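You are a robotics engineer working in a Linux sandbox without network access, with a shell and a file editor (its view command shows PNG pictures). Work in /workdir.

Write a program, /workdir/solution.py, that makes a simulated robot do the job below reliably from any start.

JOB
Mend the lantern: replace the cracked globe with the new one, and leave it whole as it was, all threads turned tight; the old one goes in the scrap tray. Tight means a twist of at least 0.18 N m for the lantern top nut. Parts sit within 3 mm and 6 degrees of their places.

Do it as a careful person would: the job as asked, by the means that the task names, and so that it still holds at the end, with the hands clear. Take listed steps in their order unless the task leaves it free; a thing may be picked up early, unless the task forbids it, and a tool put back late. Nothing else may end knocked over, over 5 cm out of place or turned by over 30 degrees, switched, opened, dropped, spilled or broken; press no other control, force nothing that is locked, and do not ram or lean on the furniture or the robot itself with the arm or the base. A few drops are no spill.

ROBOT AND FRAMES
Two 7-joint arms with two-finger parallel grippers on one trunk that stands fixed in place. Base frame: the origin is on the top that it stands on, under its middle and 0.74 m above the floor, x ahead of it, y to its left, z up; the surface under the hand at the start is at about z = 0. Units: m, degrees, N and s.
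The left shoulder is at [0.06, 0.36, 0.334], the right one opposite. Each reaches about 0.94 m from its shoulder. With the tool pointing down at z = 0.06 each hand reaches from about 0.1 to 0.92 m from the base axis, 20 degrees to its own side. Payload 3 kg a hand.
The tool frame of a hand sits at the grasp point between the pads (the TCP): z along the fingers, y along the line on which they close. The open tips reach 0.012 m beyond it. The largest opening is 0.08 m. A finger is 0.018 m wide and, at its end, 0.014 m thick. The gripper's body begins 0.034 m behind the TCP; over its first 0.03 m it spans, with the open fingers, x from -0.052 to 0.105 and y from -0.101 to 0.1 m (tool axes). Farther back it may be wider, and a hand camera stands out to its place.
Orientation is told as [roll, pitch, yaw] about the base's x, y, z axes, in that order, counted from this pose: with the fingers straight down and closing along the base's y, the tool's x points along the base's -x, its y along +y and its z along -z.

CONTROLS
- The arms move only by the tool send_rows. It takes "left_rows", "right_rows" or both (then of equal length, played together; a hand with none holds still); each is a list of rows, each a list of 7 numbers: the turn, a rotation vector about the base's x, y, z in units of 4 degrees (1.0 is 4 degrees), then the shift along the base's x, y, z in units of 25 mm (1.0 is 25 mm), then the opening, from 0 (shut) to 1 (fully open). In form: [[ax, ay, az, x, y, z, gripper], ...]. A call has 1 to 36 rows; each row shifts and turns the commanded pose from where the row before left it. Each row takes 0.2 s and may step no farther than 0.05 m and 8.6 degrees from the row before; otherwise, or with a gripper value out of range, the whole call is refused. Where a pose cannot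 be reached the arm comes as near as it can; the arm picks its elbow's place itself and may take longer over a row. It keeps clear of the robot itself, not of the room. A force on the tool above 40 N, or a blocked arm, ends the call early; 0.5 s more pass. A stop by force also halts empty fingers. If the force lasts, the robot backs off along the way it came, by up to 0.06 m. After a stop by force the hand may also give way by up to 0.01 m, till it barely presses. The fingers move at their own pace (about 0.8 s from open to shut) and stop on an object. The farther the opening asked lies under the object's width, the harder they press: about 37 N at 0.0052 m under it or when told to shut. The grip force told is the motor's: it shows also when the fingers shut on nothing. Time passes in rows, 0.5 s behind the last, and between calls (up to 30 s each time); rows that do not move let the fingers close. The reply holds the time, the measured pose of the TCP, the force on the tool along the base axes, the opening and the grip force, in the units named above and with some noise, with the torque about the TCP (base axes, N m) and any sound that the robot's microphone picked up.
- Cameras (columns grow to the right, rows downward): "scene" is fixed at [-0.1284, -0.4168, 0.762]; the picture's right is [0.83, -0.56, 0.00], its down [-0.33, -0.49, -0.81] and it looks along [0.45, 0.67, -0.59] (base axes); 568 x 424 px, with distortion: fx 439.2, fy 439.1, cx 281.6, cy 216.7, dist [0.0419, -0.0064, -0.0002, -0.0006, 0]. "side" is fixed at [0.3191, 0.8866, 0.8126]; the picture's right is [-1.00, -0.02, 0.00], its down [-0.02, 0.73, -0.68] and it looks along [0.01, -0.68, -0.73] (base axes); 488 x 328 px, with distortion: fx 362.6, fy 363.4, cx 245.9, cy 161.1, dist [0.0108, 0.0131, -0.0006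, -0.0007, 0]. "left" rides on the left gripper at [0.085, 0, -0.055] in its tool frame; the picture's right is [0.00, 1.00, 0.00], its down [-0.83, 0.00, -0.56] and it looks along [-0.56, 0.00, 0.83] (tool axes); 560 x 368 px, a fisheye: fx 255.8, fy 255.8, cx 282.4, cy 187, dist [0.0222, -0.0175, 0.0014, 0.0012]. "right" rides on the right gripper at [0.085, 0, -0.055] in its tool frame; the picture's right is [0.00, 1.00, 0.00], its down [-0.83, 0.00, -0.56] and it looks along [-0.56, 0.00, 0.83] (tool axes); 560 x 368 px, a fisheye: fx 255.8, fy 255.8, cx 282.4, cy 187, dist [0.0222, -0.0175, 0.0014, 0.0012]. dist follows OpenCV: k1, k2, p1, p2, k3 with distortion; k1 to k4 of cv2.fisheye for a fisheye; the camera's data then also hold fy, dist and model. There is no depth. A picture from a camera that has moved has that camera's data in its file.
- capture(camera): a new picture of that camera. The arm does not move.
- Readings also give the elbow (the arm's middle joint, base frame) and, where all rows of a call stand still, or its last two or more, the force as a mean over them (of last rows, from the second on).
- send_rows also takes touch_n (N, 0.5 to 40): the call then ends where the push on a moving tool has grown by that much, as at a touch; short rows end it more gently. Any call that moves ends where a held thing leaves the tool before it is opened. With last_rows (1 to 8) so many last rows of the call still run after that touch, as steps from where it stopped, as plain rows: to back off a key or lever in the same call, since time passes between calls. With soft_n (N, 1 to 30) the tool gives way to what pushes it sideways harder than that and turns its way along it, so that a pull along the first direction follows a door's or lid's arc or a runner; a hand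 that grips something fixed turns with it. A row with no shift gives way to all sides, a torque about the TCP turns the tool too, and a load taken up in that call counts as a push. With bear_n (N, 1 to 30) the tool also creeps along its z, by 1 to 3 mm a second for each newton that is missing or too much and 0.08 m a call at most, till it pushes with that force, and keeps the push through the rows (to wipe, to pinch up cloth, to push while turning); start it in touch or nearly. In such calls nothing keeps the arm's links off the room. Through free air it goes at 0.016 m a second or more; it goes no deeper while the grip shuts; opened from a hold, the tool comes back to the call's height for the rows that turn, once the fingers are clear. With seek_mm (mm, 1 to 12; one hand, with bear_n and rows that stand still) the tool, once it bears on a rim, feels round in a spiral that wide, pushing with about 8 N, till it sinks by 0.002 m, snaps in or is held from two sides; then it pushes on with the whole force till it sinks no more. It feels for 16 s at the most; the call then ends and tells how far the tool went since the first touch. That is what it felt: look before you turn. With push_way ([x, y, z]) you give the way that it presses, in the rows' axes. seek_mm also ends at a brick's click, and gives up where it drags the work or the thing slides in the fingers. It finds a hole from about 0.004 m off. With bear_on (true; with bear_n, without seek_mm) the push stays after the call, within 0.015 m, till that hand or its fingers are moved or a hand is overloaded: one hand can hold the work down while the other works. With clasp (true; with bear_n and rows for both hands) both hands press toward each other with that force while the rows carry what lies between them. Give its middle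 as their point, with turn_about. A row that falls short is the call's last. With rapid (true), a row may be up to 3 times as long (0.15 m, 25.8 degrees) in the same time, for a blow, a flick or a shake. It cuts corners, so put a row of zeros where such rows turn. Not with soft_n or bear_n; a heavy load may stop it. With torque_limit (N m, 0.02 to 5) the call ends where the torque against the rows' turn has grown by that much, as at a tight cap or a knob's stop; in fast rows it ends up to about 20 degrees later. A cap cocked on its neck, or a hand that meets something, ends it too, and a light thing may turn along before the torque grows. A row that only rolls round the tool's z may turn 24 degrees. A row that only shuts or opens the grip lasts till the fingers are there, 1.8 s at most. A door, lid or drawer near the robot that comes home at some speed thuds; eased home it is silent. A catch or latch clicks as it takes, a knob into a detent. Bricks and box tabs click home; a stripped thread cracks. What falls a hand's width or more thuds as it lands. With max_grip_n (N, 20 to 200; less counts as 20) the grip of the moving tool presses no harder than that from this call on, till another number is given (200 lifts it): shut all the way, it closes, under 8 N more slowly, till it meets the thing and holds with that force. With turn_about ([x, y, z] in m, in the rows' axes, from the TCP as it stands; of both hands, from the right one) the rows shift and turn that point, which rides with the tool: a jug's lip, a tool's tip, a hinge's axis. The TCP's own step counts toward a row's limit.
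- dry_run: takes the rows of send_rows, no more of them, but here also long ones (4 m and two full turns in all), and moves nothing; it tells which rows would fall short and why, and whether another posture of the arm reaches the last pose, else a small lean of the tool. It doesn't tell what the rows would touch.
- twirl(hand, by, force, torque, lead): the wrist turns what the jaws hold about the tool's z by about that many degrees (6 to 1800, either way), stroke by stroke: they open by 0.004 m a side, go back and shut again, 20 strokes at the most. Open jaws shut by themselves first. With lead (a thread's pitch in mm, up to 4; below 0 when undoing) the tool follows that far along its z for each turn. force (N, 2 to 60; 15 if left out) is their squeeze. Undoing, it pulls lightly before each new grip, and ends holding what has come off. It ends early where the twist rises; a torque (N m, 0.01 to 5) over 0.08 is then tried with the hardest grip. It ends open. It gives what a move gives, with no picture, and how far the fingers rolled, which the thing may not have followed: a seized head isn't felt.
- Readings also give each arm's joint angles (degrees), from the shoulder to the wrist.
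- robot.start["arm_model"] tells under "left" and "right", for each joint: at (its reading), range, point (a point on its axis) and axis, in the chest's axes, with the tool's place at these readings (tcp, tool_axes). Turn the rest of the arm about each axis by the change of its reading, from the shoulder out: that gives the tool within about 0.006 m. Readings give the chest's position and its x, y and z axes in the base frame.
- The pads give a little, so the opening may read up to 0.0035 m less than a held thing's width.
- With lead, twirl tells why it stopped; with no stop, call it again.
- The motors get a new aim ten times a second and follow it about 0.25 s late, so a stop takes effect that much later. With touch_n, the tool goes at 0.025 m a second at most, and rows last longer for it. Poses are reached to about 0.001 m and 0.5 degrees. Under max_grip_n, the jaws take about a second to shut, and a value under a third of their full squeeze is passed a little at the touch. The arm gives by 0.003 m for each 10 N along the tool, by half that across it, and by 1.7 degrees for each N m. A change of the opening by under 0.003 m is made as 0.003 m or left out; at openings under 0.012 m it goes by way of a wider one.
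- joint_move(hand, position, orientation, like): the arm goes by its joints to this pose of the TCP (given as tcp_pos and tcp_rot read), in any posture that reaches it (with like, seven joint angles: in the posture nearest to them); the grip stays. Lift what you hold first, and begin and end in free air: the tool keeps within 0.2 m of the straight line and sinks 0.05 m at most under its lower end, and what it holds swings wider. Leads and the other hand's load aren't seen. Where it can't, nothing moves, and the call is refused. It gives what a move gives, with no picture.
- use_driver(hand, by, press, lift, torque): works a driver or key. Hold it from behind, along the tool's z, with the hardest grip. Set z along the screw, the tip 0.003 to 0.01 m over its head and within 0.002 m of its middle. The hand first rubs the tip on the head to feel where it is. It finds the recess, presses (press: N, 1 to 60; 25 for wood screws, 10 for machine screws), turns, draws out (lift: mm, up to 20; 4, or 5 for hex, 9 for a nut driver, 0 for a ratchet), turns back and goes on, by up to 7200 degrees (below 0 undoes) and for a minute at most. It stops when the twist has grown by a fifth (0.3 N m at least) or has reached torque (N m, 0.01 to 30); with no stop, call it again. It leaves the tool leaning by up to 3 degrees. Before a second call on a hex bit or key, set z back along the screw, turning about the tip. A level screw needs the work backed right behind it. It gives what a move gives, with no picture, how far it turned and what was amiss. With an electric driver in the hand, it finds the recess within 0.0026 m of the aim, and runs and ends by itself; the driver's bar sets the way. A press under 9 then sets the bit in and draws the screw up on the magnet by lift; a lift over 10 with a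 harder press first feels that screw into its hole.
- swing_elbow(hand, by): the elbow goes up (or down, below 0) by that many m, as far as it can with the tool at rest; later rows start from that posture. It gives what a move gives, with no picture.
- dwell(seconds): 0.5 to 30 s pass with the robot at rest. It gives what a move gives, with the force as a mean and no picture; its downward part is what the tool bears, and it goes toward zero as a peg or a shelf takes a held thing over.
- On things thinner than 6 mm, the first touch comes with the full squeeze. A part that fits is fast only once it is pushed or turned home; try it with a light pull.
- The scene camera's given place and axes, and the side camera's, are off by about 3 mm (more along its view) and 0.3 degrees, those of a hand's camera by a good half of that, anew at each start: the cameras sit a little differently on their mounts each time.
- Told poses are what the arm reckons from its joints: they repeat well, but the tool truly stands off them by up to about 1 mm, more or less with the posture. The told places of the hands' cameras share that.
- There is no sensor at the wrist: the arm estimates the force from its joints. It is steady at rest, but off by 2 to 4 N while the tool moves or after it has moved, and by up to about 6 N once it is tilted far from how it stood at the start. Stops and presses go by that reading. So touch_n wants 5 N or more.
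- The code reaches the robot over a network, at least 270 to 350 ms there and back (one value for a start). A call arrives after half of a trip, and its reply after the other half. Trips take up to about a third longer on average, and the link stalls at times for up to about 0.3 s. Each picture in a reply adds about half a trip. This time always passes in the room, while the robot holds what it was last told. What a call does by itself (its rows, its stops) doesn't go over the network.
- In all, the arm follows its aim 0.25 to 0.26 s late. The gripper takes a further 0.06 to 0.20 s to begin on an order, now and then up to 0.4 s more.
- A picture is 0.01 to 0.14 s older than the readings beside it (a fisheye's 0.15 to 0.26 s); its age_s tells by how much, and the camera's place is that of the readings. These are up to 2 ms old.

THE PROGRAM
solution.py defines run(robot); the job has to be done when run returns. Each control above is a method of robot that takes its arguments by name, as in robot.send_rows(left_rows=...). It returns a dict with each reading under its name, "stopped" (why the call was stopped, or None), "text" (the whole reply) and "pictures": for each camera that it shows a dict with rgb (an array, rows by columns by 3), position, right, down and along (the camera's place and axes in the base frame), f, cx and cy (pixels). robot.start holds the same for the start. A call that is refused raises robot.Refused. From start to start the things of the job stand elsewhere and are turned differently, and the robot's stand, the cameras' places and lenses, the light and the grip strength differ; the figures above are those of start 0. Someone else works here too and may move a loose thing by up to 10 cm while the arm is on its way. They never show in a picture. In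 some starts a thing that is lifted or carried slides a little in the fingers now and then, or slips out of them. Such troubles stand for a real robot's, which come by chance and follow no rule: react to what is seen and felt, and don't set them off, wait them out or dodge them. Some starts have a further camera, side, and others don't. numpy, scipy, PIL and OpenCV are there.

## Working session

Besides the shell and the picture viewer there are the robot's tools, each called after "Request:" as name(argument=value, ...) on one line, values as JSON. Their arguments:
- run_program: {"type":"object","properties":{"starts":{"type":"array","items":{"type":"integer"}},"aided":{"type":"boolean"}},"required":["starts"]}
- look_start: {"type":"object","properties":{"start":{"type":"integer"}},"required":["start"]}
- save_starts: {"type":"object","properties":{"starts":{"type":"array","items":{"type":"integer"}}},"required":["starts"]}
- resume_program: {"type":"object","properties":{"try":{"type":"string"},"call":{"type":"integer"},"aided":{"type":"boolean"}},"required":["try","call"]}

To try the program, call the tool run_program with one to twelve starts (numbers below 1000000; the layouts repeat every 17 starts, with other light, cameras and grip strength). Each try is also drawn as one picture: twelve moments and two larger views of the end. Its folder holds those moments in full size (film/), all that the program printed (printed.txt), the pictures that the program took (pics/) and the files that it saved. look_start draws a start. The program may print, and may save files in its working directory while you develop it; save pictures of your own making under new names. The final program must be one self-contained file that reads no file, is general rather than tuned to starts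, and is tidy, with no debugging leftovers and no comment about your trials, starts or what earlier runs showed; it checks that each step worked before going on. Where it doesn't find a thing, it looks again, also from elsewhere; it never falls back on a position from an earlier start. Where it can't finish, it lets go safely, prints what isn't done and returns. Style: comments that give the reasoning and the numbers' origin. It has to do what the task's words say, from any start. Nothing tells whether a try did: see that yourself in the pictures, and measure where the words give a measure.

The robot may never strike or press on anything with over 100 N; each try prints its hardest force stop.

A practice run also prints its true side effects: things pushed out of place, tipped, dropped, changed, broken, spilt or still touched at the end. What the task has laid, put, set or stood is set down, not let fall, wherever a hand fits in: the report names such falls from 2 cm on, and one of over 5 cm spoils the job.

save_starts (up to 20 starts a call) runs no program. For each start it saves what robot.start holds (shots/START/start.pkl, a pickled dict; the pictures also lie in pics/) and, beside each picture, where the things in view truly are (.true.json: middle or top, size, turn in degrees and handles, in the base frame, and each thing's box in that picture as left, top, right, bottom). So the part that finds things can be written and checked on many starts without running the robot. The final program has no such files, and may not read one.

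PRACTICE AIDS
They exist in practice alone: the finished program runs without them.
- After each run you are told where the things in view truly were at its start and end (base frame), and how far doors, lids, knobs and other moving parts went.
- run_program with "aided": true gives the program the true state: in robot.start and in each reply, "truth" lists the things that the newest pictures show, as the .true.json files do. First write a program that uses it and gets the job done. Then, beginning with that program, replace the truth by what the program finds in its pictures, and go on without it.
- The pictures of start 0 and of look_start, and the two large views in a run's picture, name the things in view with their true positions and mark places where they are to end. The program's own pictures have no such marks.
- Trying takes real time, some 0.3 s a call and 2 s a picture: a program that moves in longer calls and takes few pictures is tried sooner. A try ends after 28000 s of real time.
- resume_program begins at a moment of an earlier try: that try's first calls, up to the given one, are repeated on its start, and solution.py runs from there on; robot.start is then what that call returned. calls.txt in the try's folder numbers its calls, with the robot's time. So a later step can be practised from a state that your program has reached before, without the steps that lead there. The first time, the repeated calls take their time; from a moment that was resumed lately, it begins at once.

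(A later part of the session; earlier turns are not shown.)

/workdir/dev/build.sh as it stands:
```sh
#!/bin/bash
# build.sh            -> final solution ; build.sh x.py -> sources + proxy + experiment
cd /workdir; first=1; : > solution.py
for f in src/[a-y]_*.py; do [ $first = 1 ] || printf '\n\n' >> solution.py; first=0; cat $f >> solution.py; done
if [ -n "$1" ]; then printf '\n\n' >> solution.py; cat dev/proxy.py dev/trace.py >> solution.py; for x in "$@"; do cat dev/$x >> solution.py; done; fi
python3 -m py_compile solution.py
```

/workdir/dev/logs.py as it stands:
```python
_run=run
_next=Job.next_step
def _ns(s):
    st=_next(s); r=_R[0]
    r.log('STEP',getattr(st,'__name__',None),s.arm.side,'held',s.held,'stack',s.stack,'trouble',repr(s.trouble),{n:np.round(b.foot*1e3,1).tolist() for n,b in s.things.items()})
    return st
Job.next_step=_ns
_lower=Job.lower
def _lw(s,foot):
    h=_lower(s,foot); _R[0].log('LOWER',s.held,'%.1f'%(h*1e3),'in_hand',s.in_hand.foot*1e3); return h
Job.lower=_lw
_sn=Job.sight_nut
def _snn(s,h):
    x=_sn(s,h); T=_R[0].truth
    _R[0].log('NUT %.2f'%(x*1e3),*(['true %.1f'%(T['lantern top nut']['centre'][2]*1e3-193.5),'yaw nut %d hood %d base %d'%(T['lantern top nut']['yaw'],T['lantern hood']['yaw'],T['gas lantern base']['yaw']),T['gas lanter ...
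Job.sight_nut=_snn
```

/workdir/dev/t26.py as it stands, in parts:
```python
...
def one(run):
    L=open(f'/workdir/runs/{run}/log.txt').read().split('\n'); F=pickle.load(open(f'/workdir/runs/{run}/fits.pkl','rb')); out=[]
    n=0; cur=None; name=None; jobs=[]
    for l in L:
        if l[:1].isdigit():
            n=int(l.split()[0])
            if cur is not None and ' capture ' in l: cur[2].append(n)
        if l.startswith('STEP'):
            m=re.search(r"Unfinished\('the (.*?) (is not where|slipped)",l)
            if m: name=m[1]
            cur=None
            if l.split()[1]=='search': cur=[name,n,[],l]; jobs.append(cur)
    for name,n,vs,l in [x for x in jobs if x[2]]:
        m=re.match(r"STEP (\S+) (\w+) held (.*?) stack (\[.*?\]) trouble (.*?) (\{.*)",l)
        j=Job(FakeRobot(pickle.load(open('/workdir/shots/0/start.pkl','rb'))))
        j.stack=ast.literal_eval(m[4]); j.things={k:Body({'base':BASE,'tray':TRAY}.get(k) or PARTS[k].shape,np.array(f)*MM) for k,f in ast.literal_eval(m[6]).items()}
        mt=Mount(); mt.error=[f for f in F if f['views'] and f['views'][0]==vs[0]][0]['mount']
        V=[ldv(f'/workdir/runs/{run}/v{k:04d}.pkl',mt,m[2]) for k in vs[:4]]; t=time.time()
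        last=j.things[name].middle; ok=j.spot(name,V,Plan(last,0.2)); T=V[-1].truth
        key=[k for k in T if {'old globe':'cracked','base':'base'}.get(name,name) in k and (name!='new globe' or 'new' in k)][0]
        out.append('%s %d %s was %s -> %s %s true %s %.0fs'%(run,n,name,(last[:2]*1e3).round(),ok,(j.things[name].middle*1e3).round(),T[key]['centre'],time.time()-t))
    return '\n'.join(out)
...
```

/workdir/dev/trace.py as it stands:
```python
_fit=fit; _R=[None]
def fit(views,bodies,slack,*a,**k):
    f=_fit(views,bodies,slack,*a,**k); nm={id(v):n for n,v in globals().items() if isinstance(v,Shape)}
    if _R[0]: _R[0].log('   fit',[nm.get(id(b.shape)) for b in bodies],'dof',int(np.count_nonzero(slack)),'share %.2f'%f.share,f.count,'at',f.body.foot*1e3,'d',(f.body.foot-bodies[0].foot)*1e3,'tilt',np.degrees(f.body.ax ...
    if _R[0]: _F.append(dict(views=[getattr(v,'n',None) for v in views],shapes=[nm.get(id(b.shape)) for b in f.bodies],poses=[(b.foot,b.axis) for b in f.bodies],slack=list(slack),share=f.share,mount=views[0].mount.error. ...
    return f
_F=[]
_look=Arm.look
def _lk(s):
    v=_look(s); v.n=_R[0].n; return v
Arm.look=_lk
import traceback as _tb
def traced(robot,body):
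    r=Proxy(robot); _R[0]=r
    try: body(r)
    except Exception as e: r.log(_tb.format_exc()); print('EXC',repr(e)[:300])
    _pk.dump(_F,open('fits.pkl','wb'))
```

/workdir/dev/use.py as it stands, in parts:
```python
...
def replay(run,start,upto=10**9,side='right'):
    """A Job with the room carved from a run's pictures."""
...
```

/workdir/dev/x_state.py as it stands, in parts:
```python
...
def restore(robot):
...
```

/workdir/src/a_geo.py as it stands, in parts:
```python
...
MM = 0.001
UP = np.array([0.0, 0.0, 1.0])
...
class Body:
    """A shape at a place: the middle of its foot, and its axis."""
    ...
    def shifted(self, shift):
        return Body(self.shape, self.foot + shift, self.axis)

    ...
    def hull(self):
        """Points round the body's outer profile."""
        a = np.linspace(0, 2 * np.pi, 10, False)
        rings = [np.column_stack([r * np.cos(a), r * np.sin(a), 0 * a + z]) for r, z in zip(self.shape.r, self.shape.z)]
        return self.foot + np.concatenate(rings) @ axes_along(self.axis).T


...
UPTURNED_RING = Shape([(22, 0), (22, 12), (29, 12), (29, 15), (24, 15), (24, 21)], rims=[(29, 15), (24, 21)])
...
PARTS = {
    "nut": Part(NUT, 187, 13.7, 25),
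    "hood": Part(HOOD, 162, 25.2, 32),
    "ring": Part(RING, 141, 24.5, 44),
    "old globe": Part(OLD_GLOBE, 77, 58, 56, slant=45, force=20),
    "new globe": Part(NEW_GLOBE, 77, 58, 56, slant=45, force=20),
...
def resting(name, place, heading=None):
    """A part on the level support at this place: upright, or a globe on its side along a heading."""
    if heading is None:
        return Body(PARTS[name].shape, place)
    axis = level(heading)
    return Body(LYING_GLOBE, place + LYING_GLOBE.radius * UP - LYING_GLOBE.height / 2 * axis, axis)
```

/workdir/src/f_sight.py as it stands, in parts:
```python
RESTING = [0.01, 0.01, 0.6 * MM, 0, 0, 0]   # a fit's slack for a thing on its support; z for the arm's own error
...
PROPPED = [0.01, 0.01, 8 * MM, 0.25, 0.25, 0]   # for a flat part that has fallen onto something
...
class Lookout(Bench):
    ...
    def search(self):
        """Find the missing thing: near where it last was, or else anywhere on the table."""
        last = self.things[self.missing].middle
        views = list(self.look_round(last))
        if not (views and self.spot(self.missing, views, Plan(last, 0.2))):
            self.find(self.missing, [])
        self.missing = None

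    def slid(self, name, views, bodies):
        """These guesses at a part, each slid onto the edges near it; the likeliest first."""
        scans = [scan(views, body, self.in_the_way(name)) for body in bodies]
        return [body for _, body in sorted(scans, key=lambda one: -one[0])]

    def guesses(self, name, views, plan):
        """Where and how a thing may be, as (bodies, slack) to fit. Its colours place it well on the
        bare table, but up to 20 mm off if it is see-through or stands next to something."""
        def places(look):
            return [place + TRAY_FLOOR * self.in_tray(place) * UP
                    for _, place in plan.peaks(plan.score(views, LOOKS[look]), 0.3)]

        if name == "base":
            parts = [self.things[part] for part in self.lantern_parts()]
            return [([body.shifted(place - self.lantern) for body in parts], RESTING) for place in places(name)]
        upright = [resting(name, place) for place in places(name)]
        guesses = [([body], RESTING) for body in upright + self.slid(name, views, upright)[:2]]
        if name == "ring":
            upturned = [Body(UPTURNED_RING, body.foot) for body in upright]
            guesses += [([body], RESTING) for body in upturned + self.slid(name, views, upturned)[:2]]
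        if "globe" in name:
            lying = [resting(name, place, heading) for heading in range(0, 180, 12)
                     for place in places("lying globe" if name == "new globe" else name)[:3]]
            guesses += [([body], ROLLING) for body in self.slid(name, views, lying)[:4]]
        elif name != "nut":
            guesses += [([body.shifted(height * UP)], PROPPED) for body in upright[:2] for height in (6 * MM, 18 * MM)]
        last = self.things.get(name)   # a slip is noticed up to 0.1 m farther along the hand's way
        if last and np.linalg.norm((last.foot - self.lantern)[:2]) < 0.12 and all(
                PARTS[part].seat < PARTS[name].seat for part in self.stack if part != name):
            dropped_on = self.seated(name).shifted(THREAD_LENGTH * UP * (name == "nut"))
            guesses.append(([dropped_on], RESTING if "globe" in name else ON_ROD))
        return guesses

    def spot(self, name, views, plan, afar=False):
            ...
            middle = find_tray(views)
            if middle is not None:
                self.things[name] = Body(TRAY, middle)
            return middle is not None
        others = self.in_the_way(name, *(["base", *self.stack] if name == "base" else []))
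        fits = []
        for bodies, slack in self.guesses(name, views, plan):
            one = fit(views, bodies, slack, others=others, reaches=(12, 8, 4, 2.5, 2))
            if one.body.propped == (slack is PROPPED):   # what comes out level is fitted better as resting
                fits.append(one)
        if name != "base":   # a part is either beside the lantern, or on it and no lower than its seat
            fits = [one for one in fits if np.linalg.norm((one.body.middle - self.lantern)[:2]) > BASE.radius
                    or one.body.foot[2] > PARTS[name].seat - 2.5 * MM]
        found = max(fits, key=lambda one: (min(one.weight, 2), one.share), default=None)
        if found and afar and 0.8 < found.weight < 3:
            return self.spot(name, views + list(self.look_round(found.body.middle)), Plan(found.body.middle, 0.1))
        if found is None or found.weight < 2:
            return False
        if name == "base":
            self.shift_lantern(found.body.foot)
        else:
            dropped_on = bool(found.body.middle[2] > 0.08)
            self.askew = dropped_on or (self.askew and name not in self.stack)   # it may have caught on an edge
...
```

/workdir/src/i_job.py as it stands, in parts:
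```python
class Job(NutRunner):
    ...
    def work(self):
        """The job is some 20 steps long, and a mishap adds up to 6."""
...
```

View /workdir/dev/a.png

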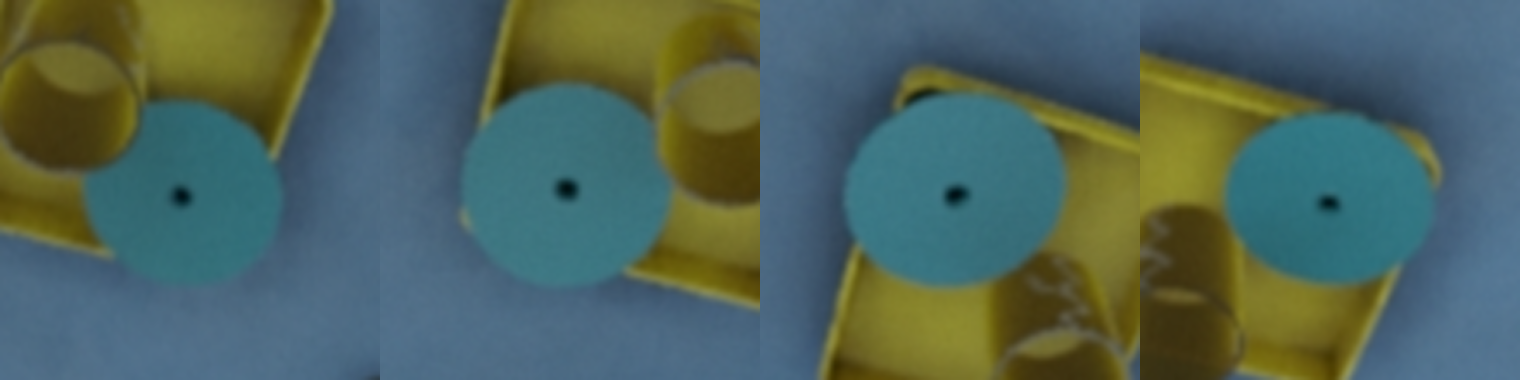

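```bash
cd /workdir && python3 - <<'E'
def sub(f,a,b,n=1):
    s=open('src/'+f).read(); assert s.count(a)==n,(f,a,s.count(a)); open('src/'+f,'w').write(s.replace(a,b))
sub('f_sight.py','''        upright = [resting(name, place) for place in places(name)]
        guesses = [([body], RESTING) for body in upright + self.slid(name, views, upright)[:2]]
        if name == "ring":
            upturned = [Body(UPTURNED_RING, body.foot) for body in upright]
            guesses += [([body], RESTING) for body in upturned + self.slid(name, views, upturned)[:2]]
''','''        guesses = []
        for shape in [PARTS[name].shape] + [UPTURNED_RING] * (name == "ring"):
            standing = [Body(shape, place) for place in places(name)]
            guesses += [([body], RESTING) for body in standing + self.slid(name, views, standing)[:2]]
            if name in ("ring", "hood"):
                guesses += [([body.shifted(lift * MM * UP)], PROPPED) for body in standing[:2] for lift in (6, 18)]
''')
sub('f_sight.py','''        elif name != "nut":
            guesses += [([body.shifted(height * UP)], PROPPED) for body in upright[:2] for height in (6 * MM, 18 * MM)]
''','')
sub('f_sight.py','''        found = max(fits, key=lambda one: (min(one.weight, 2), one.share), default=None)
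''','''        # In full view the ring's right way up fits better by 0.2 or more; in doubt it is taken as upright.
        found = max(fits, key=lambda one: (min(one.weight, 2), one.share - 0.1 * (one.body.shape is UPTURNED_RING)),
                    default=None)
''')
E
sed -i "s/ok,(j.things\[name\].middle\*1e3).round(),T\[key\]\['centre'\],time.time()-t/ok,str((j.things[name].middle*1e3).round())+' UPT'*(j.things[name].shape is UPTURNED_RING)+' lean %d'%j.things[name].lean,str(T[key]['centre'])+' tilt %d'%T[key]['tilt'],time.time()-t/" dev/t26.py
(time python3 dev/t26.py '0[23][024-9]') 2>&1 | grep -E " ring | hood |real|Error" | cut -c1-150
cat > dev/x_prop.py <<'E'
def body(robot):
    j=restore(robot); j.missing='ring'; j.wrong_arm=True; j.work(); print('done')
def run(robot):
    traced(robot,body)
E
dev/build.sh; python3 dev/lint.py; dev/build.sh logs.py x_state.py x_prop.py
```

```text
020_start14 362 ring was [ 468. -239.] -> True [ 419. -216.   10.] lean 0 true [0.418, -0.217, 0.011] tilt 0 1s
020_start3 417 ring was [241. 116.] -> True [173. 159.  10.] lean 0 true [0.172, 0.16, 0.011] tilt 0 1s
028_start52 379 ring was [294.  77.] -> True [490. 192.  -1.] UPT lean 6 true [0.486, 0.19, 0.011] tilt 0 1s
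028_start52 403 ring was [278.  77.] -> True [489. 192.   1.] UPT lean 5 true [0.486, 0.19, 0.011] tilt 0 1s
028_start52 437 ring was [283.  76.] -> True [489. 191.   0.] UPT lean 6 true [0.486, 0.19, 0.011] tilt 0 1s
028_start52 461 ring was [278.  77.] -> True [489. 192.  -0.] UPT lean 6 true [0.486, 0.19, 0.011] tilt 0 1s
028_start58 426 hood was [ 492. -263.] -> True [ 499. -246.   11.] lean 0 true [0.498, -0.247, 0.013] tilt 0 1s
028_start60 478 hood was [ 485. -289.] -> True [ 532. -315.   11.] lean 0 true [0.529, -0.316, 0.013] tilt 0 1s
028_start62 406 ring was [436.  61.] -> True [438.  10.   9.] lean 0 true [0.438, 0.011, 0.011] tilt 0 1s
029_start52 396 hood was [ 519. -143.] -> True [ 434. -147.   10.] lean 0 true [0.434, -0.145, 0.013] tilt 0 1s
029_start56 414 ring was [528.  27.] -> True [449.  17.   9.] lean 0 true [0.45, 0.016, 0.011] tilt 0 1s
029_start59 495 ring was [368. -41.] -> True [292. -41.   9.] lean 0 true [0.293, -0.042, 0.011] tilt 0 1s
029_start70 377 hood was [ 473. -274.] -> True [ 421. -297.   10.] lean 0 true [0.422, -0.297, 0.013] tilt 0 1s
030_start61 444 hood was [428.  43.] -> True [449.  94.  10.] lean 0 true [0.45, 0.094, 0.013] tilt 0 1s
030_start71 273 hood was [382. 156.] -> True [382. 157. 174.] lean 0 true [0.382, 0.157, 0.175] tilt 0 1s
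030_start82 452 ring was [ 474. -268.] -> True [ 566. -277.    9.] lean 0 true [0.566, -0.277, 0.011] tilt 0 1s
032_start204 413 ring was [405.  58.] -> True [407.  58.   8.] lean 0 true [0.406, 0.056, 0.011] tilt 0 1s
032_start209 435 hood was [ 493. -147.] -> True [ 575. -189.   11.] lean 0 true [0.575, -0.191, 0.013] tilt 0 1s
032_start212 303 hood was [281.  85.] -> True [281.  84. 175.] lean 0 true [0.282, 0.084, 0.175] tilt 0 1s
032_start94 358 hood was [273.  79.] -> True [273.  79. 174.] lean 0 true [0.273, 0.08, 0.175] tilt 0 1s
034_start214 437 ring was [ 476. -177.] -> True [ 478. -167.    8.] lean 0 true [0.476, -0.167, 0.011] tilt 0 1s
034_start215 407 ring was [448.  70.] -> True [356.  62.   9.] lean 0 true [0.358, 0.061, 0.011] tilt 0 1s
034_start217 311 hood was [201.  94.] -> True [202.  93. 174.] lean 0 true [0.203, 0.094, 0.175] tilt 0 1s
034_start217 350 hood was [ 581. -147.] -> True [ 585. -146.   10.] lean 0 true [0.586, -0.145, 0.013] tilt 0 1s
034_start220 292 hood was [431. -28.] -> True [408.   5.  18.] lean 10 true [0.408, 0.005, 0.02] tilt 11 1s
034_start220 436 ring was [ 538. -164.] -> True [ 534. -157.    9.] UPT lean 0 true [0.535, -0.157, 0.011] tilt 180 1s
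034_start220 462 ring was [ 534. -157.] -> True [ 534. -157.    9.] UPT lean 0 true [0.535, -0.157, 0.011] tilt 180 1s
034_start220 490 ring was [ 534. -157.] -> True [ 534. -158.    9.] UPT lean 0 true [0.535, -0.157, 0.011] tilt 180 1s
034_start220 518 ring was [ 534. -158.] -> True [ 534. -157.    9.] UPT lean 0 true [0.535, -0.157, 0.011] tilt 180 1s
034_start220 546 ring was [ 534. -158.] -> True [ 534. -158.    9.] UPT lean 0 true [0.535, -0.157, 0.011] tilt 180 1s
034_start223 503 hood was [358. -74.] -> False [358. -74.  13.] lean 0 true [0.385, -0.107, 0.019] tilt 168 1s
034_start223 588 hood was [358. -74.] -> True [ 380. -107.   41.] lean 11 true [0.385, -0.107, 0.019] tilt 168 1s
034_start223 644 hood was [358. -74.] -> False [358. -74.  13.] lean 0 true [0.385, -0.107, 0.019] tilt 168 1s
034_start223 703 hood was [358. -74.] -> True [ 380. -107.   41.] lean 11 true [0.385, -0.107, 0.019] tilt 168 1s
034_start223 761 hood was [358. -74.] -> False [358. -74.  13.] lean 0 true [0.385, -0.107, 0.019] tilt 168 1s
036_start229 326 hood was [285.  70.] -> True [285.  70. 173.] lean 0 true [0.284, 0.07, 0.175] tilt 0 1s
036_start229 517 hood was [441. -19.] -> True [470. -23.  19.] lean 13 true [0.468, -0.022, 0.023] tilt 14 1s
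036_start232 430 ring was [ 485. -211.] -> True [ 487. -210.    8.] lean 0 true [0.486, -0.211, 0.011] tilt 0 1s
037_start243 432 ring was [533.  28.] -> True [453.  -6.   8.] lean 0 true [0.454, -0.006, 0.011] tilt 0 1s
real	0m32.430s
```

Request:
resume_program(try="034_start220", call=436, aided=true)

```text
start 220: the program ran to its end; ended at 2006 s after 896 calls; force stops 0; side effects: none; picture: runs/041_start220/film.png
truly, at the start (base frame, m): gas lantern base middle [0.319, 0.116, 0.099], turned -140.0 degrees; new globe middle [0.41, 0.209, 0.035], turned -98.0 degrees; lantern hood middle [0.319, 0.116, 0.174], turned -140.0 degrees; lantern top nut middle [0.319, 0.116, 0.193], turned -140.0 degrees; cracked globe middle [0.319, 0.116, 0.112], turned -140.0 degrees; scrap tray top [0.32, -0.21, 0.004], turned -90.0 degrees; leaflet middle [0.666, 0.193, 0.133], turned -92.0 degrees
truly, at the end (base frame, m): gas lantern base middle [0.322, 0.118, 0.099], turned -141.0 degrees; new globe middle [0.322, 0.118, 0.112], turned -111.0 degrees; vent ring middle [0.322, 0.118, 0.151], turned 114.0 degrees; lantern hood middle [0.322, 0.118, 0.174], turned -121.0 degrees; lantern top nut middle [0.322, 0.118, 0.193], turned -165.0 degrees; cracked globe middle [0.319, -0.211, 0.039], turned -171.0 degrees; scrap tray top [0.32, -0.21, 0.004], turned -90.0 degrees; leaflet middle [0.666, 0.193, 0.133], turned -92.0 degrees; scrap tray middle [0.32, -0.21, 0.015], turned -90.0 degrees
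Trying again: the ring slipped out of the fingers.
Trying again: the hood is not where it was.
The nut is tight: it stood a twist of 0.40 and then of 0.29 N m.
done
```

```bash
cd /workdir; grep "^STEP" runs/041_start220/log.txt | cut -c1-100; awk '/^STEP turn_over/{p=1} /^STEP (change_arms|search)/{p=0} p' runs/041_start220/log.txt | grep -v " dry " | cut -c1-215 | head -70
```

```text
STEP change_arms right held None stack ['new globe'] trouble None {'base': [318.0, 115.2, 0.8], 'tra
STEP calibrate left held None stack ['new globe'] trouble None {'base': [318.0, 115.2, 0.8], 'tray':
STEP search left held None stack ['new globe'] trouble None {'base': [319.1, 117.3, -0.6], 'tray': [
STEP pick left held None stack ['new globe'] trouble None {'base': [319.1, 117.3, -0.6], 'tray': [31
STEP turn_over left held ring stack ['new globe'] trouble None {'base': [319.1, 117.3, -0.6], 'tray'
STEP back_off left held None stack ['new globe'] trouble Unfinished('the ring slipped out of the fin
STEP search left held None stack ['new globe'] trouble None {'base': [319.1, 117.3, -0.6], 'tray': [
STEP pick left held None stack ['new globe'] trouble None {'base': [319.1, 117.3, -0.6], 'tray': [31
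STEP turn_over left held ring stack ['new globe'] trouble None {'base': [319.1, 117.3, -0.6], 'tray'
STEP put_aside right held ring stack ['new globe'] trouble None {'base': [319.1, 117.3, -0.6], 'tray
STEP change_arms right held None stack ['new globe'] trouble None {'base': [319.1, 117.3, -0.6], 'tr
STEP pick left held None stack ['new globe'] trouble None {'base': [319.1, 117.3, -0.6], 'tray': [31
STEP put_aside left held ring stack ['new globe'] trouble None {'base': [319.1, 117.3, -0.6], 'tray'
STEP pick left held None stack ['new globe'] trouble None {'base': [319.1, 117.3, -0.6], 'tray': [31
STEP put_aside left held ring stack ['new globe'] trouble None {'base': [319.1, 117.3, -0.6], 'tray'
STEP pick left held None stack ['new globe'] trouble None {'base': [319.1, 117.3, -0.6], 'tray': [31
STEP seat left held ring stack ['new globe'] trouble None {'base': [319.1, 117.3, -0.6], 'tray': [31
STEP pick left held None stack ['new globe', 'ring'] trouble None {'base': [319.0, 117.0, -0.6], 'tr
STEP back_off left held None stack ['new globe', 'ring'] trouble Unfinished('the hood is not where i
STEP search left held None stack ['new globe', 'ring'] trouble None {'base': [319.0, 117.0, -0.6], '
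STEP pick left held None stack ['new globe', 'ring'] trouble None {'base': [319.0, 117.0, -0.6], 'tr
STEP put_aside left held hood stack ['new globe', 'ring'] trouble None {'base': [319.0, 117.0, -0.6]
STEP pick left held None stack ['new globe', 'ring'] trouble None {'base': [319.0, 117.0, -0.6], 'tr
STEP seat left held hood stack ['new globe', 'ring'] trouble None {'base': [319.0, 117.0, -0.6], 'tr
STEP pick left held None stack ['new globe', 'ring', 'hood'] trouble None {'base': [318.8, 117.2, -1
STEP put_aside left held nut stack ['new globe', 'ring', 'hood'] trouble None {'base': [318.8, 117.2
STEP pick left held None stack ['new globe', 'ring', 'hood'] trouble None {'base': [318.8, 117.2, -1
STEP put_aside left held nut stack ['new globe', 'ring', 'hood'] trouble None {'base': [318.8, 117.2
STEP pick left held None stack ['new globe', 'ring', 'hood'] trouble None {'base': [318.8, 117.2, -1
STEP seat left held nut stack ['new globe', 'ring', 'hood'] trouble None {'base': [318.8, 117.2, -1.
STEP tighten left held None stack ['new globe', 'ring', 'hood', 'nut'] trouble None {'base': [319.3,
STEP inspect left held None stack ['new globe', 'ring', 'hood', 'nut'] trouble None {'base': [321.8,
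STEP None left held None stack ['new globe', 'ring', 'hood', 'nut'] trouble None {'base': [321.8, 11
STEP turn_over left held ring stack ['new globe'] trouble None {'base': [319.1, 117.3, -0.6], 'tray': [318.7, -211.2, 0.0], 'nut': [437.9, -23.4, 0.4], 'hood': [407.4, 3.9, 1.3], 'old globe': [318.2, -211.2, 4.3], '
74 t805.4 send_rows l 12  [0.5351, -0.1549, 0.2964] [-0.1, -0.1, 42.9] F [0.4, -0.6, -1.2] Mz 0.19 w 0.0 23.5 q [56, 30, -12, 83, 6, 68, 87] heard: thud | stopped in row 8 (left hand): the held thing left the tool; 
STEP back_off left held None stack ['new globe'] trouble Unfinished('the ring slipped out of the fingers') {'base': [319.1, 117.3, -0.6], 'tray': [318.7, -211.2, 0.0], 'nut': [437.9, -23.4, 0.4], 'hood': [407.4, 3.9
75 t806.5 send_rows l 1  [0.5352, -0.1549, 0.2964] [-0.1, -0.1, 42.9] F [0.1, -0.8, -1.3] Mz 0.19 w 0.0 23.8 q [56, 30, -12, 83, 6, 68, 87] 
76 t808.0 send_rows l 1  [0.5352, -0.1549, 0.2963] [-0.1, -0.1, 42.9] F [0.1, -0.8, -1.3] Mz 0.18 w 0.016 0.1 q [56, 30, -12, 83, 6, 68, 87] 
77 t809.9 send_rows l 4  [0.5349, -0.155, 0.3263] [-0.1, -0.1, 42.9] F [-1.3, -1.5, -1.4] Mz 0.09 w 0.016 0.0 q [56, 28, -12, 80, 6, 72, 87] 
STEP turn_over left held ring stack ['new globe'] trouble None {'base': [319.1, 117.3, -0.6], 'tray': [318.7, -211.2, 0.0], 'nut': [437.9, -23.4, 0.4], 'hood': [407.4, 3.9, 1.3], 'old globe': [318.2, -211.2, 4.3], '
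110 t857.1 send_rows l 12  [0.5259, -0.1421, 0.4494] [0.0, -0.1, -17.1] F [1.0, -1.4, -1.1] Mz -0.19 w 0.0564 31.0 q [46, 26, 2, 66, -1, 88, 30] 
112 t861.6 send_rows l 15  [0.5091, 0.3604, 0.4499] [0.1, 26.8, -0.1] F [-0.1, -2.1, -0.6] Mz -0.19 w 0.0564 31.0 q [17, -2, -17, 101, 0, 108, 0] 
113 t866.1 joint_move r 0  [0.5092, -0.3598, 0.4502] [0.1, 27.1, 0.2] F [0.3, -1.0, -1.1] Mz -0.03 w 0.016 0.1 q [-23, -2, 23, 101, 0, 108, -1] 
114 t869.7 joint_move l 0  [0.5195, 0.0696, 0.42] [149.6, 89.9, -120.4] F [1.1, -0.5, -1.6] Mz -0.05 w 0.0564 31.5 q [22, -6, -10, 135, 97, 80, 50] 
115 t873.1 joint_move r 0  [0.5195, -0.0697, 0.4207] [90.2, 0.0, 0.1] F [0.2, -0.1, -3.7] Mz 0.1 w 0.016 0.0 q [10, -5, 2, 135, 98, 81, -40] 
116 capture left {'base': (319, 116, 99, -139, 0), 'new': (319, 116, 112, -109, 0), 'ring': (520, 61, 421, 0, 90), 'hood': (408, 5, 20, -166, 11), 'nut': (438, -23, 7, -104, 0), 'cra': (319, -211, 39, -171, 0)}
   fit ['UPTURNED_RING'] dof 3 share 0.48 171 at [519.19  52.06 421.84] d [0.61 2.96 3.  ] tilt [-0.  57.3] sd [0.13 0.08 0.17]
   fit ['UPTURNED_RING'] dof 3 share 0.80 167 at [519.95  50.29 417.77] d [1.37 1.19 1.93] tilt [-0.  57.3] sd [0.12 0.06 0.13]
117 t875.1 send_rows r 3  [0.5203, 0.0065, 0.4168] [90.1, 0.1, 0.3] F [-1.2, 1.4, -3.5] Mz -0.17 w 0.0699 0.1 q [15, -1, 7, 130, 104, 74, -41] 
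118 t877.9 send_rows r 9 {'touch_n': 10} [0.5208, 0.0474, 0.4169] [90.1, 0.1, 0.2] F [-0.6, 0.7, -4.4] Mz -0.21 w 0.0699 0.0 q [18, 2, 9, 127, 107, 69, -41] 
119 t879.9 send_rows r 1 {'max_grip_n': 200} [0.5209, 0.0471, 0.4197] [90.2, -0.1, 0.1] F [-0.7, 2.5, -0.5] Mz -0.23 w 0.0426 30.5 q [17, 1, 9, 127, 107, 69, -41] 
120 t881.6 send_rows l 1  [0.5199, 0.0697, 0.4194] [128.4, 89.8, -141.7] F [0.4, -1.3, -2.4] Mz 0.26 w 0.0799 0.1 q [22, -5, -10, 135, 97, 80, 50] 
121 t883.1 send_rows l 3  [0.5205, 0.1505, 0.419] [118.4, 89.8, -151.5] F [0.3, -2.2, -2.9] Mz 0.07 w 0.0799 0.1 q [16, -7, -15, 136, 89, 88, 50] 
122 t886.3 joint_move l 0  [0.5086, 0.36, 0.4509] [-0.1, 26.9, -0.1] F [0.1, -1.4, -1.2] Mz -0.02 w 0.0799 0.0 q [14, -2, -14, 101, 0, 108, 0] 
123 t890.1 joint_move r 0  [0.5089, -0.3604, 0.4501] [0.2, 27.1, 0.2] F [-0.2, -0.2, -2.0] Mz -0.08 w 0.0426 30.5 q [4, -2, -4, 101, 0, 108, 0] 
124 t895.0 joint_move l 0  [-0.198, 0.8052, 0.7059] [-0.2, 0.0, 119.8] F [0.4, -2.4, -0.6] Mz 0.01 w 0.0799 0.1 q [-115, 20, -11, 29, 5, 130, -2] 
STEP put_aside right held ring stack ['new globe'] trouble None {'base': [319.1, 117.3, -0.6], 'tray': [318.7, -211.2, 0.0], 'nut': [437.9, -23.4, 0.4], 'hood': [407.4, 3.9, 1.3], 'old globe': [318.2, -211.2, 4.3], 
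127 t899.4 send_rows r 12  [0.2783, -0.0233, 0.4507] [0.0, -0.2, 56.9] F [0.5, -0.5, 0.1] Mz 0.04 w 0.0426 30.9 q [31, -31, 20, 130, 11, 80, -10] 
128 t901.0 swing_elbow r 0 {'by': 0.2} [0.2788, -0.0234, 0.4502] [0.0, -0.2, 56.9] F [0.2, -0.3, -0.8] Mz 0.02 w 0.0426 30.9 q [45, -29, 10, 130, 5, 79, -4] right hand out of reach, approached as far as the arm can:
130 t905.0 send_rows r 12  [0.2787, -0.0228, 0.0537] [0.0, 0.2, 56.8] F [-1.6, 0.3, -1.3] Mz 0.03 w 0.0426 31.1 q [45, 14, 10, 154, -12, 12, 9] 
131 capture right {'base': (319, 116, 99, -139, 0), 'new': (319, 116, 112, -109, 0), 'ring': (278, -24, 40, 78, 0), 'hood': (408, 5, 20, -166, 11), 'nut': (438, -23, 7, -104, 0), 'cra': (319, -211, 39, -171, 0), 'tr
   fit ['RING'] dof 3 share 0.99 143 at [277.44 -24.51  31.06] d [-1.22 -1.64  1.86] tilt [0.11 0.17] sd [0.11 0.05 0.11]
132 t906.7 send_rows r 1  [0.2803, -0.0206, 0.0543] [0.0, 0.2, 56.9] F [-0.1, -1.6, -1.2] Mz -0.03 w 0.0426 31.3 q [45, 14, 10, 154, -12, 12, 9] 
133 t911.1 send_rows r 19 {'touch_n': 6} [0.2804, -0.0208, 0.0244] [0.0, 0.1, 56.9] F [-0.7, -1.2, 0.3] Mz 0.2 w 0.0426 31.2 q [48, 20, 6, 152, -15, 8, 11] stopped in row 18 (right hand): the force on the tool chang
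LOWER ring 1.8 in_hand [ 2.04  0.12 22.65]
134 t912.6 send_rows r 1  [0.2804, -0.0208, 0.0244] [0.0, 0.2, 56.9] F [-0.8, -1.2, 0.7] Mz 0.21 w 0.0676 0.1 q [48, 20, 6, 152, -15, 8, 11] 
135 t914.5 send_rows r 5  [0.2804, -0.021, 0.0747] [0.0, 0.1, 56.8] F [0.2, 0.5, -1.3] Mz -0.02 w 0.0676 0.1 q [43, 10, 13, 155, -8, 16, 6] 
136 capture right {'base': (319, 116, 99, -139, 0), 'new': (319, 116, 112, -109, 0), 'ring': (280, -22, 11, 78, 0), 'hood': (408, 5, 20, -166, 11), 'nut': (438, -23, 7, -104, 0), 'cra': (319, -211, 39, -171, 0), 'tr
   fit ['RING'] dof 3 share 0.94 176 at [278.89 -23.24   1.13] d [-0.28 -0.76  1.13] tilt [0. 0.] sd [0.08 0.1  0.17]
```

```bash
cd /workdir && python3 - <<'E'
def sub(f,a,b,n=1):
    s=open('src/'+f).read(); assert s.count(a)==n,(f,a,s.count(a)); open('src/'+f,'w').write(s.replace(a,b))
sub('f_sight.py','''            if one.body.propped == (slack is PROPPED):   # what comes out level is fitted better as resting
                fits.append(one)
''','''            # What comes out level is fitted better as resting. Heights come out up to 3 mm too low, not more.
            if one.body.propped == (slack is PROPPED) and one.body.hull()[:, 2].min() > -6 * MM:
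                fits.append(one)
''')
E
(time python3 dev/t26.py '0[234][0-9]') > /tmp/replay.txt 2>&1; python3 - <<'E'
import re,numpy as np
n=0
for l in open('/tmp/replay.txt'):
    m=re.search(r"-> (\w+) \[(.*?)\]( UPT)? lean (\d+) true \[(.*?)\] tilt (\d+)",l)
    if not m: print(l.strip()[:200]); continue
    a=np.array(m[2].split(),float); b=np.array(m[5].split(','),float)*1e3; n+=1
    if m[1]!='True' or np.linalg.norm((a-b)[:2])>4 or m[3] or 'start52' in l: print(l.strip()[:150])
print(n)
E
```

```text
multiprocessing.pool.RemoteTraceback:
"""
Traceback (most recent call last):
result = (True, func(*args, **kwds))
~~~~^^^^^^^^^^^^^^^
return list(map(*args))
File "/workdir/dev/t26.py", line 24, in one
last=j.things[name].middle; ok=j.spot(name,V,Plan(last,0.2)); T=V[-1].truth
~~~~~~~~^^^^^^
KeyError: None
"""

The above exception was the direct cause of the following exception:

Traceback (most recent call last):
File "/workdir/dev/t26.py", line 31, in <module>
with Pool(2) as p: print(*[x for x in p.map(one,runs) if x],sep='\n')
~~~~~^^^^^^^^^^
return self._map_async(func, iterable, mapstar, chunksize).get()
~~~~~~~~~~~~~~~~~~~~~~~~~~~~~~~~~~~~~~~~~~~~~~~~~~~~~~~^^
raise self._value
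KeyError: None

real	0m28.122s
user	0m52.643s
sys	0m0.647s
0
```

```bash
cd /workdir && python3 dev/t26.py '0[23][024-9]' > /tmp/replay.txt 2>&1; python3 - <<'E'
import re,numpy as np
n=0
for l in open('/tmp/replay.txt'):
    m=re.search(r"-> (\w+) \[(.*?)\]( UPT)? lean (\d+) true \[(.*?)\] tilt (\d+)",l)
    if not m: print(l.strip()[:200]); continue
    a=np.array(m[2].split(),float); b=np.array(m[5].split(','),float)*1e3; n+=1
    if m[1]!='True' or np.linalg.norm((a-b)[:2])>4 or m[3] or 'start52' in l: print(l.strip()[:150])
print(n)
E
```

```text
028_start46 510 new globe was [447. -42.] -> False [447. -42.  35.] lean 0 true [0.435, -0.039, 0.028] tilt 90 1s
028_start52 379 ring was [294.  77.] -> True [486. 188.  10.] lean 0 true [0.486, 0.19, 0.011] tilt 0 1s
028_start52 403 ring was [278.  77.] -> True [486. 188.  10.] lean 0 true [0.486, 0.19, 0.011] tilt 0 1s
028_start52 437 ring was [283.  76.] -> True [486. 189.  10.] lean 0 true [0.486, 0.19, 0.011] tilt 0 1s
028_start52 461 ring was [278.  77.] -> True [486. 188.  10.] lean 0 true [0.486, 0.19, 0.011] tilt 0 1s
029_start52 396 hood was [ 519. -143.] -> True [ 434. -147.   10.] lean 0 true [0.434, -0.145, 0.013] tilt 0 1s
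034_start220 436 ring was [ 538. -164.] -> True [ 534. -157.    9.] UPT lean 0 true [0.535, -0.157, 0.011] tilt 180 1s
034_start220 462 ring was [ 534. -157.] -> True [ 534. -157.    9.] UPT lean 0 true [0.535, -0.157, 0.011] tilt 180 1s
034_start220 490 ring was [ 534. -157.] -> True [ 534. -158.    9.] UPT lean 0 true [0.535, -0.157, 0.011] tilt 180 1s
034_start220 518 ring was [ 534. -158.] -> True [ 534. -157.    9.] UPT lean 0 true [0.535, -0.157, 0.011] tilt 180 1s
034_start220 546 ring was [ 534. -158.] -> True [ 534. -158.    9.] UPT lean 0 true [0.535, -0.157, 0.011] tilt 180 1s
034_start223 503 hood was [358. -74.] -> False [358. -74.  13.] lean 0 true [0.385, -0.107, 0.019] tilt 168 1s
034_start223 588 hood was [358. -74.] -> True [ 380. -107.   41.] lean 11 true [0.385, -0.107, 0.019] tilt 168 1s
034_start223 644 hood was [358. -74.] -> False [358. -74.  13.] lean 0 true [0.385, -0.107, 0.019] tilt 168 1s
034_start223 703 hood was [358. -74.] -> True [ 380. -107.   41.] lean 11 true [0.385, -0.107, 0.019] tilt 168 1s
034_start223 761 hood was [358. -74.] -> False [358. -74.  13.] lean 0 true [0.385, -0.107, 0.019] tilt 168 1s
64
```

```bash
cd /workdir && grep "028_start46" /tmp/replay.txt | cut -c1-140; mv src src_new && cp -r dev/src_039 src && sed 's/shape is UPTURNED_RING/shape is None/' dev/t26.py > /tmp/t26o.py && python3 /tmp/t26o.py '0[23][024-9]' > /tmp/replay_old.txt 2>&1; rm -r src && mv src_new src; diff <(sed 's/ [0-9]*s$//' /tmp/replay_old.txt) <(sed 's/ [0-9]*s$//' /tmp/replay.txt) | cut -c1-140; dev/build.sh; python3 dev/lint.py; diff dev/final_039.py solution.py; awk 'length>120' solution.py | wc -l
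```

```text
028_start46 412 new globe was [469. -13.] -> True [449. -42.  27.] lean 90 true [0.448, -0.041, 0.028] tilt 90 1s
028_start46 454 new globe was [436. -75.] -> True [449. -42.  27.] lean 90 true [0.448, -0.041, 0.028] tilt 90 1s
028_start46 510 new globe was [447. -42.] -> False [447. -42.  35.] lean 0 true [0.435, -0.039, 0.028] tilt 90 1s
028_start46 598 new globe was [424. -73.] -> True [435. -40.  27.] lean 90 true [0.435, -0.039, 0.028] tilt 90 1s
44,48c44,48
< 034_start220 436 ring was [ 538. -164.] -> True [ 534. -157.   12.] lean 0 true [0.535, -0.157, 0.011] tilt 180
< 034_start220 462 ring was [ 534. -157.] -> True [ 534. -157.   13.] lean 0 true [0.535, -0.157, 0.011] tilt 180
< 034_start220 490 ring was [ 534. -157.] -> True [ 534. -158.   13.] lean 0 true [0.535, -0.157, 0.011] tilt 180
< 034_start220 518 ring was [ 534. -158.] -> True [ 534. -158.   12.] lean 0 true [0.535, -0.157, 0.011] tilt 180
< 034_start220 546 ring was [ 534. -158.] -> True [ 534. -158.   13.] lean 0 true [0.535, -0.157, 0.011] tilt 180
---
> 034_start220 436 ring was [ 538. -164.] -> True [ 534. -157.    9.] UPT lean 0 true [0.535, -0.157, 0.011] tilt 180
> 034_start220 462 ring was [ 534. -157.] -> True [ 534. -157.    9.] UPT lean 0 true [0.535, -0.157, 0.011] tilt 180
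> 034_start220 490 ring was [ 534. -157.] -> True [ 534. -158.    9.] UPT lean 0 true [0.535, -0.157, 0.011] tilt 180
> 034_start220 518 ring was [ 534. -158.] -> True [ 534. -157.    9.] UPT lean 0 true [0.535, -0.157, 0.011] tilt 180
> 034_start220 546 ring was [ 534. -158.] -> True [ 534. -158.    9.] UPT lean 0 true [0.535, -0.157, 0.011] tilt 180
141a142
> UPTURNED_RING = Shape([(22, 0), (22, 12), (29, 12), (29, 15), (24, 15), (24, 21)], rims=[(29, 15), (24, 21)])
173a175
> UPTURNED = Part(UPTURNED_RING, 141, 20, 58)   # a ring that has fallen on its head is held by its flange
649a652
>         self.home = self.station(0, 0.45, 0.45)
692a696,701
>     def station(self, bearing, distance, height=0.38):
>         """A pose high over the table with the camera looking down: so far from the shoulder, in
>         a direction counted from straight ahead towards the other arm."""
>         heading = self.sense * bearing
>         return self.shoulder * [1, 1, 0] + distance * level(heading) + height * UP, tool_axes(heading, 27)
> 
797a807,811
>     def holds(self, width):
>         """Whether the jaws have closed on something this wide. The pads give, so a right grip
>         reads up to 3.5 mm under the width."""
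>         return abs(self.opening - width + MM) < 3 * MM
> 
814a829,844
>     def go_home(self):
>         return self.change_posture(self.inverse(*self.home)[0])
> 
>     def park(self):
>         """Stretched up and back to its own side, an arm takes the least room from the other one."""
>         postures = (np.radians([back, 20, 0, 30, 0, 130, 0]) for back in (-120, -90, -60))
>         return self.tcp[2] > 0.35 and any(self.change_posture(joints) for joints in postures)
> 
>     def face_other(self, roll):
>         """Point the hand level at the other arm's side, 70 mm short of the plane between them. At
>         this reach and height the joints are at ease, and the palm is 50 mm over the tallest thing."""
>         outward = -90 * self.sense
>         joints, _ = self.inverse(np.array([0.52, 0, 0.42]) + 0.07 * level(outward), tool_axes(outward, 90))
>         joints[6] -= np.radians(roll)
>         return self.change_posture(joints)
> 
1008,1013d1037
<     def station(self, bearing, distance, height=0.38):
<         """A pose high over the table with the camera looking down: so far from the shoulder, in
<         a direction counted from straight ahead towards the other arm."""
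<         heading = self.arm.sense * bearing
<         return self.arm.shoulder * [1, 1, 0] + distance * level(heading) + height * UP, tool_axes(heading, 27)
< 
1017c1041
<         if abs(self.arm.joints[2]) > np.pi / 2 and self.go(*self.station(0, 0.45, 0.45)):
---
>         if abs(self.arm.joints[2]) > np.pi / 2 and self.go(*self.arm.home):
1021,1025c1045,1047
<         """Put the working arm away and take the other. Stretched up and back to its own side,
<         an arm takes the least room from the other one."""
<         self.go(*self.station(-15, 0.42, 0.42))
<         if self.arm.tcp[2] < 0.35 or not any(self.arm.change_posture(np.radians([back, 20, 0, 30, 0, 130, 0]))
<                                              for back in (-120, -90, -60)):
---
>         """Put the working arm away and take the other."""
>         self.go(*self.arm.station(-15, 0.42, 0.42))
>         if not self.arm.park():
1028c1050
<         if self.arm.tcp[2] > 0.55 and not self.arm.change_posture(self.arm.inverse(*self.station(0, 0.45, 0.45))[0]):
---
>         if self.arm.tcp[2] > 0.55 and not self.arm.go_home():
1099c1121
<         self.go(*self.station(-15, 0.42, 0.42))
---
>         self.go(*self.arm.station(-15, 0.42, 0.42))
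1123c1145
<         stations = self.tour([self.station(*station) for station in STATIONS])
---
>         stations = self.tour([self.arm.station(*station) for station in STATIONS])
1153,1154c1175,1180
<         upright = [resting(name, place) for place in places(name)]
<         guesses = [([body], RESTING) for body in upright + self.slid(name, views, upright)[:2]]
---
>         guesses = []
>         for shape in [PARTS[name].shape] + [UPTURNED_RING] * (name == "ring"):
>             standing = [Body(shape, place) for place in places(name)]
>             guesses += [([body], RESTING) for body in standing + self.slid(name, views, standing)[:2]]
>             if name in ("ring", "hood"):
>                 guesses += [([body.shifted(lift * MM * UP)], PROPPED) for body in standing[:2] for lift in (6, 18)]
1159,1160d1184
<         elif name != "nut":
<             guesses += [([body.shifted(height * UP)], PROPPED) for body in upright[:2] for height in (6 * MM, 18 * MM)]
1180c1204,1205
<             if one.body.propped == (slack is PROPPED):   # what comes out level is fitted better as resting
---
>             # What comes out level is fitted better as resting. Heights come out up to 3 mm too low, not more.
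>             if one.body.propped == (slack is PROPPED) and one.body.hull()[:, 2].min() > -6 * MM:
1185c1210,1212
<         found = max(fits, key=lambda one: (min(one.weight, 2), one.share), default=None)
---
>         # In full view the ring's right way up fits better by 0.2 or more; in doubt it is taken as upright.
>         found = max(fits, key=lambda one: (min(one.weight, 2), one.share - 0.1 * (one.body.shape is UPTURNED_RING)),
>                     default=None)
1279a1307,1310
>     def part(self, name):
>         """How a part is to be held, the way up that it now is."""
>         return UPTURNED if self.things[name].shape is UPTURNED_RING else PARTS[name]
> 
1286c1317
<         body, height = self.things[name], PARTS[name].grip - dip(PARTS[name].slant)
---
>         body, height = self.things[name], self.part(name).grip - dip(PARTS[name].slant)
1295c1326
<         body, grip = self.things[name], PARTS[name].grip
---
>         body, grip = self.things[name], self.part(name).grip
1318c1349
<         return body.shape.height if abs(body.axis @ axes[:, 1]) > 0.7 else PARTS[name].width
---
>         return body.shape.height if abs(body.axis @ axes[:, 1]) > 0.7 else self.part(name).width
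1323c1354
<         arm.asked = min(PARTS[name].width + 0.026, 0.08)
---
>         arm.asked = min(self.part(name).width + 0.026, 0.08)
1346,1347c1377
<         """Come straight down round a part and close. The pads give, so a right grip reads up to
<         3.5 mm under the part's width."""
---
>         """Come straight down round a part and close."""
1351c1381
<         if abs(self.arm.opening - self.width_across(name, self.arm.axes) + MM) > 3 * MM:
---
>         if not self.arm.holds(self.width_across(name, self.arm.axes)):
1401c1431,1432
<         self.things[name] = resting(name, np.r_[body.sole[:2], height], heading_of(body.axis) if body.lying else None)
---
>         placed = resting(name, np.r_[body.sole[:2], height], heading_of(body.axis) if body.lying else None)
>         self.things[name] = Body(body.shape, placed.foot) if body.shape is UPTURNED_RING else placed
1428a1460,1486
>     def turn_over(self):
>         """Over the table a hand cannot lean far enough to turn the ring over, so the ring changes
>         hands. They meet face to face, a quarter turn apart so that the fingers pass each other.
>         The taker then only sets it down: the job stays with the arm that has it in reach."""
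>         giver, taker, ring = self.arm, self.other, PARTS["ring"]
>         if not (self.go(*giver.home) and taker.go_home()):
>             raise NoWay("the hands cannot come together")
>         try:
>             self.fumbled = True   # if this fails, it is tried next with a fresh grip
>             if not (giver.face_other(0) and taker.face_other(90)):
>                 raise Unfinished("the hands cannot face each other")
>             self.sight_load(giver.look())
>             place, taker.asked = self.load.at(RING.height - ring.grip), ring.width + 0.026
>             self.check(taker.move(place - 0.04 * taker.axes[:, 2]) or taker.move(place, step=5 * MM, touch_n=10))
>             taker.grip(0, ring.force)
>             if not taker.holds(ring.width):
>                 raise Unfinished("the other hand missed the ring")
>             self.arm, self.other, self.wrong_arm = taker, giver, True
>             self.in_hand, self.held_width = Body(RING, ring.grip * UP, -UP), taker.opening
>         finally:
>             idle = self.other
>             idle.grip(0.08)
>             idle.move(idle.tcp - 0.08 * idle.axes[:, 2])
>             if not (idle.go_home() and self.arm.go_home() and idle.park()):
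>                 raise Hopeless("the arms cannot get away from each other")
>         self.check(None)
> 
1646a1705,1706
>             if well_held and self.in_hand.shape is UPTURNED_RING:
>                 return self.turn_over
0
```

```bash
cd /workdir && dev/build.sh && cp solution.py dev/final_042.py && rm -rf dev/src_042 && cp -r src dev/src_042 && wc -l solution.py
```

```text
1812 solution.py
```

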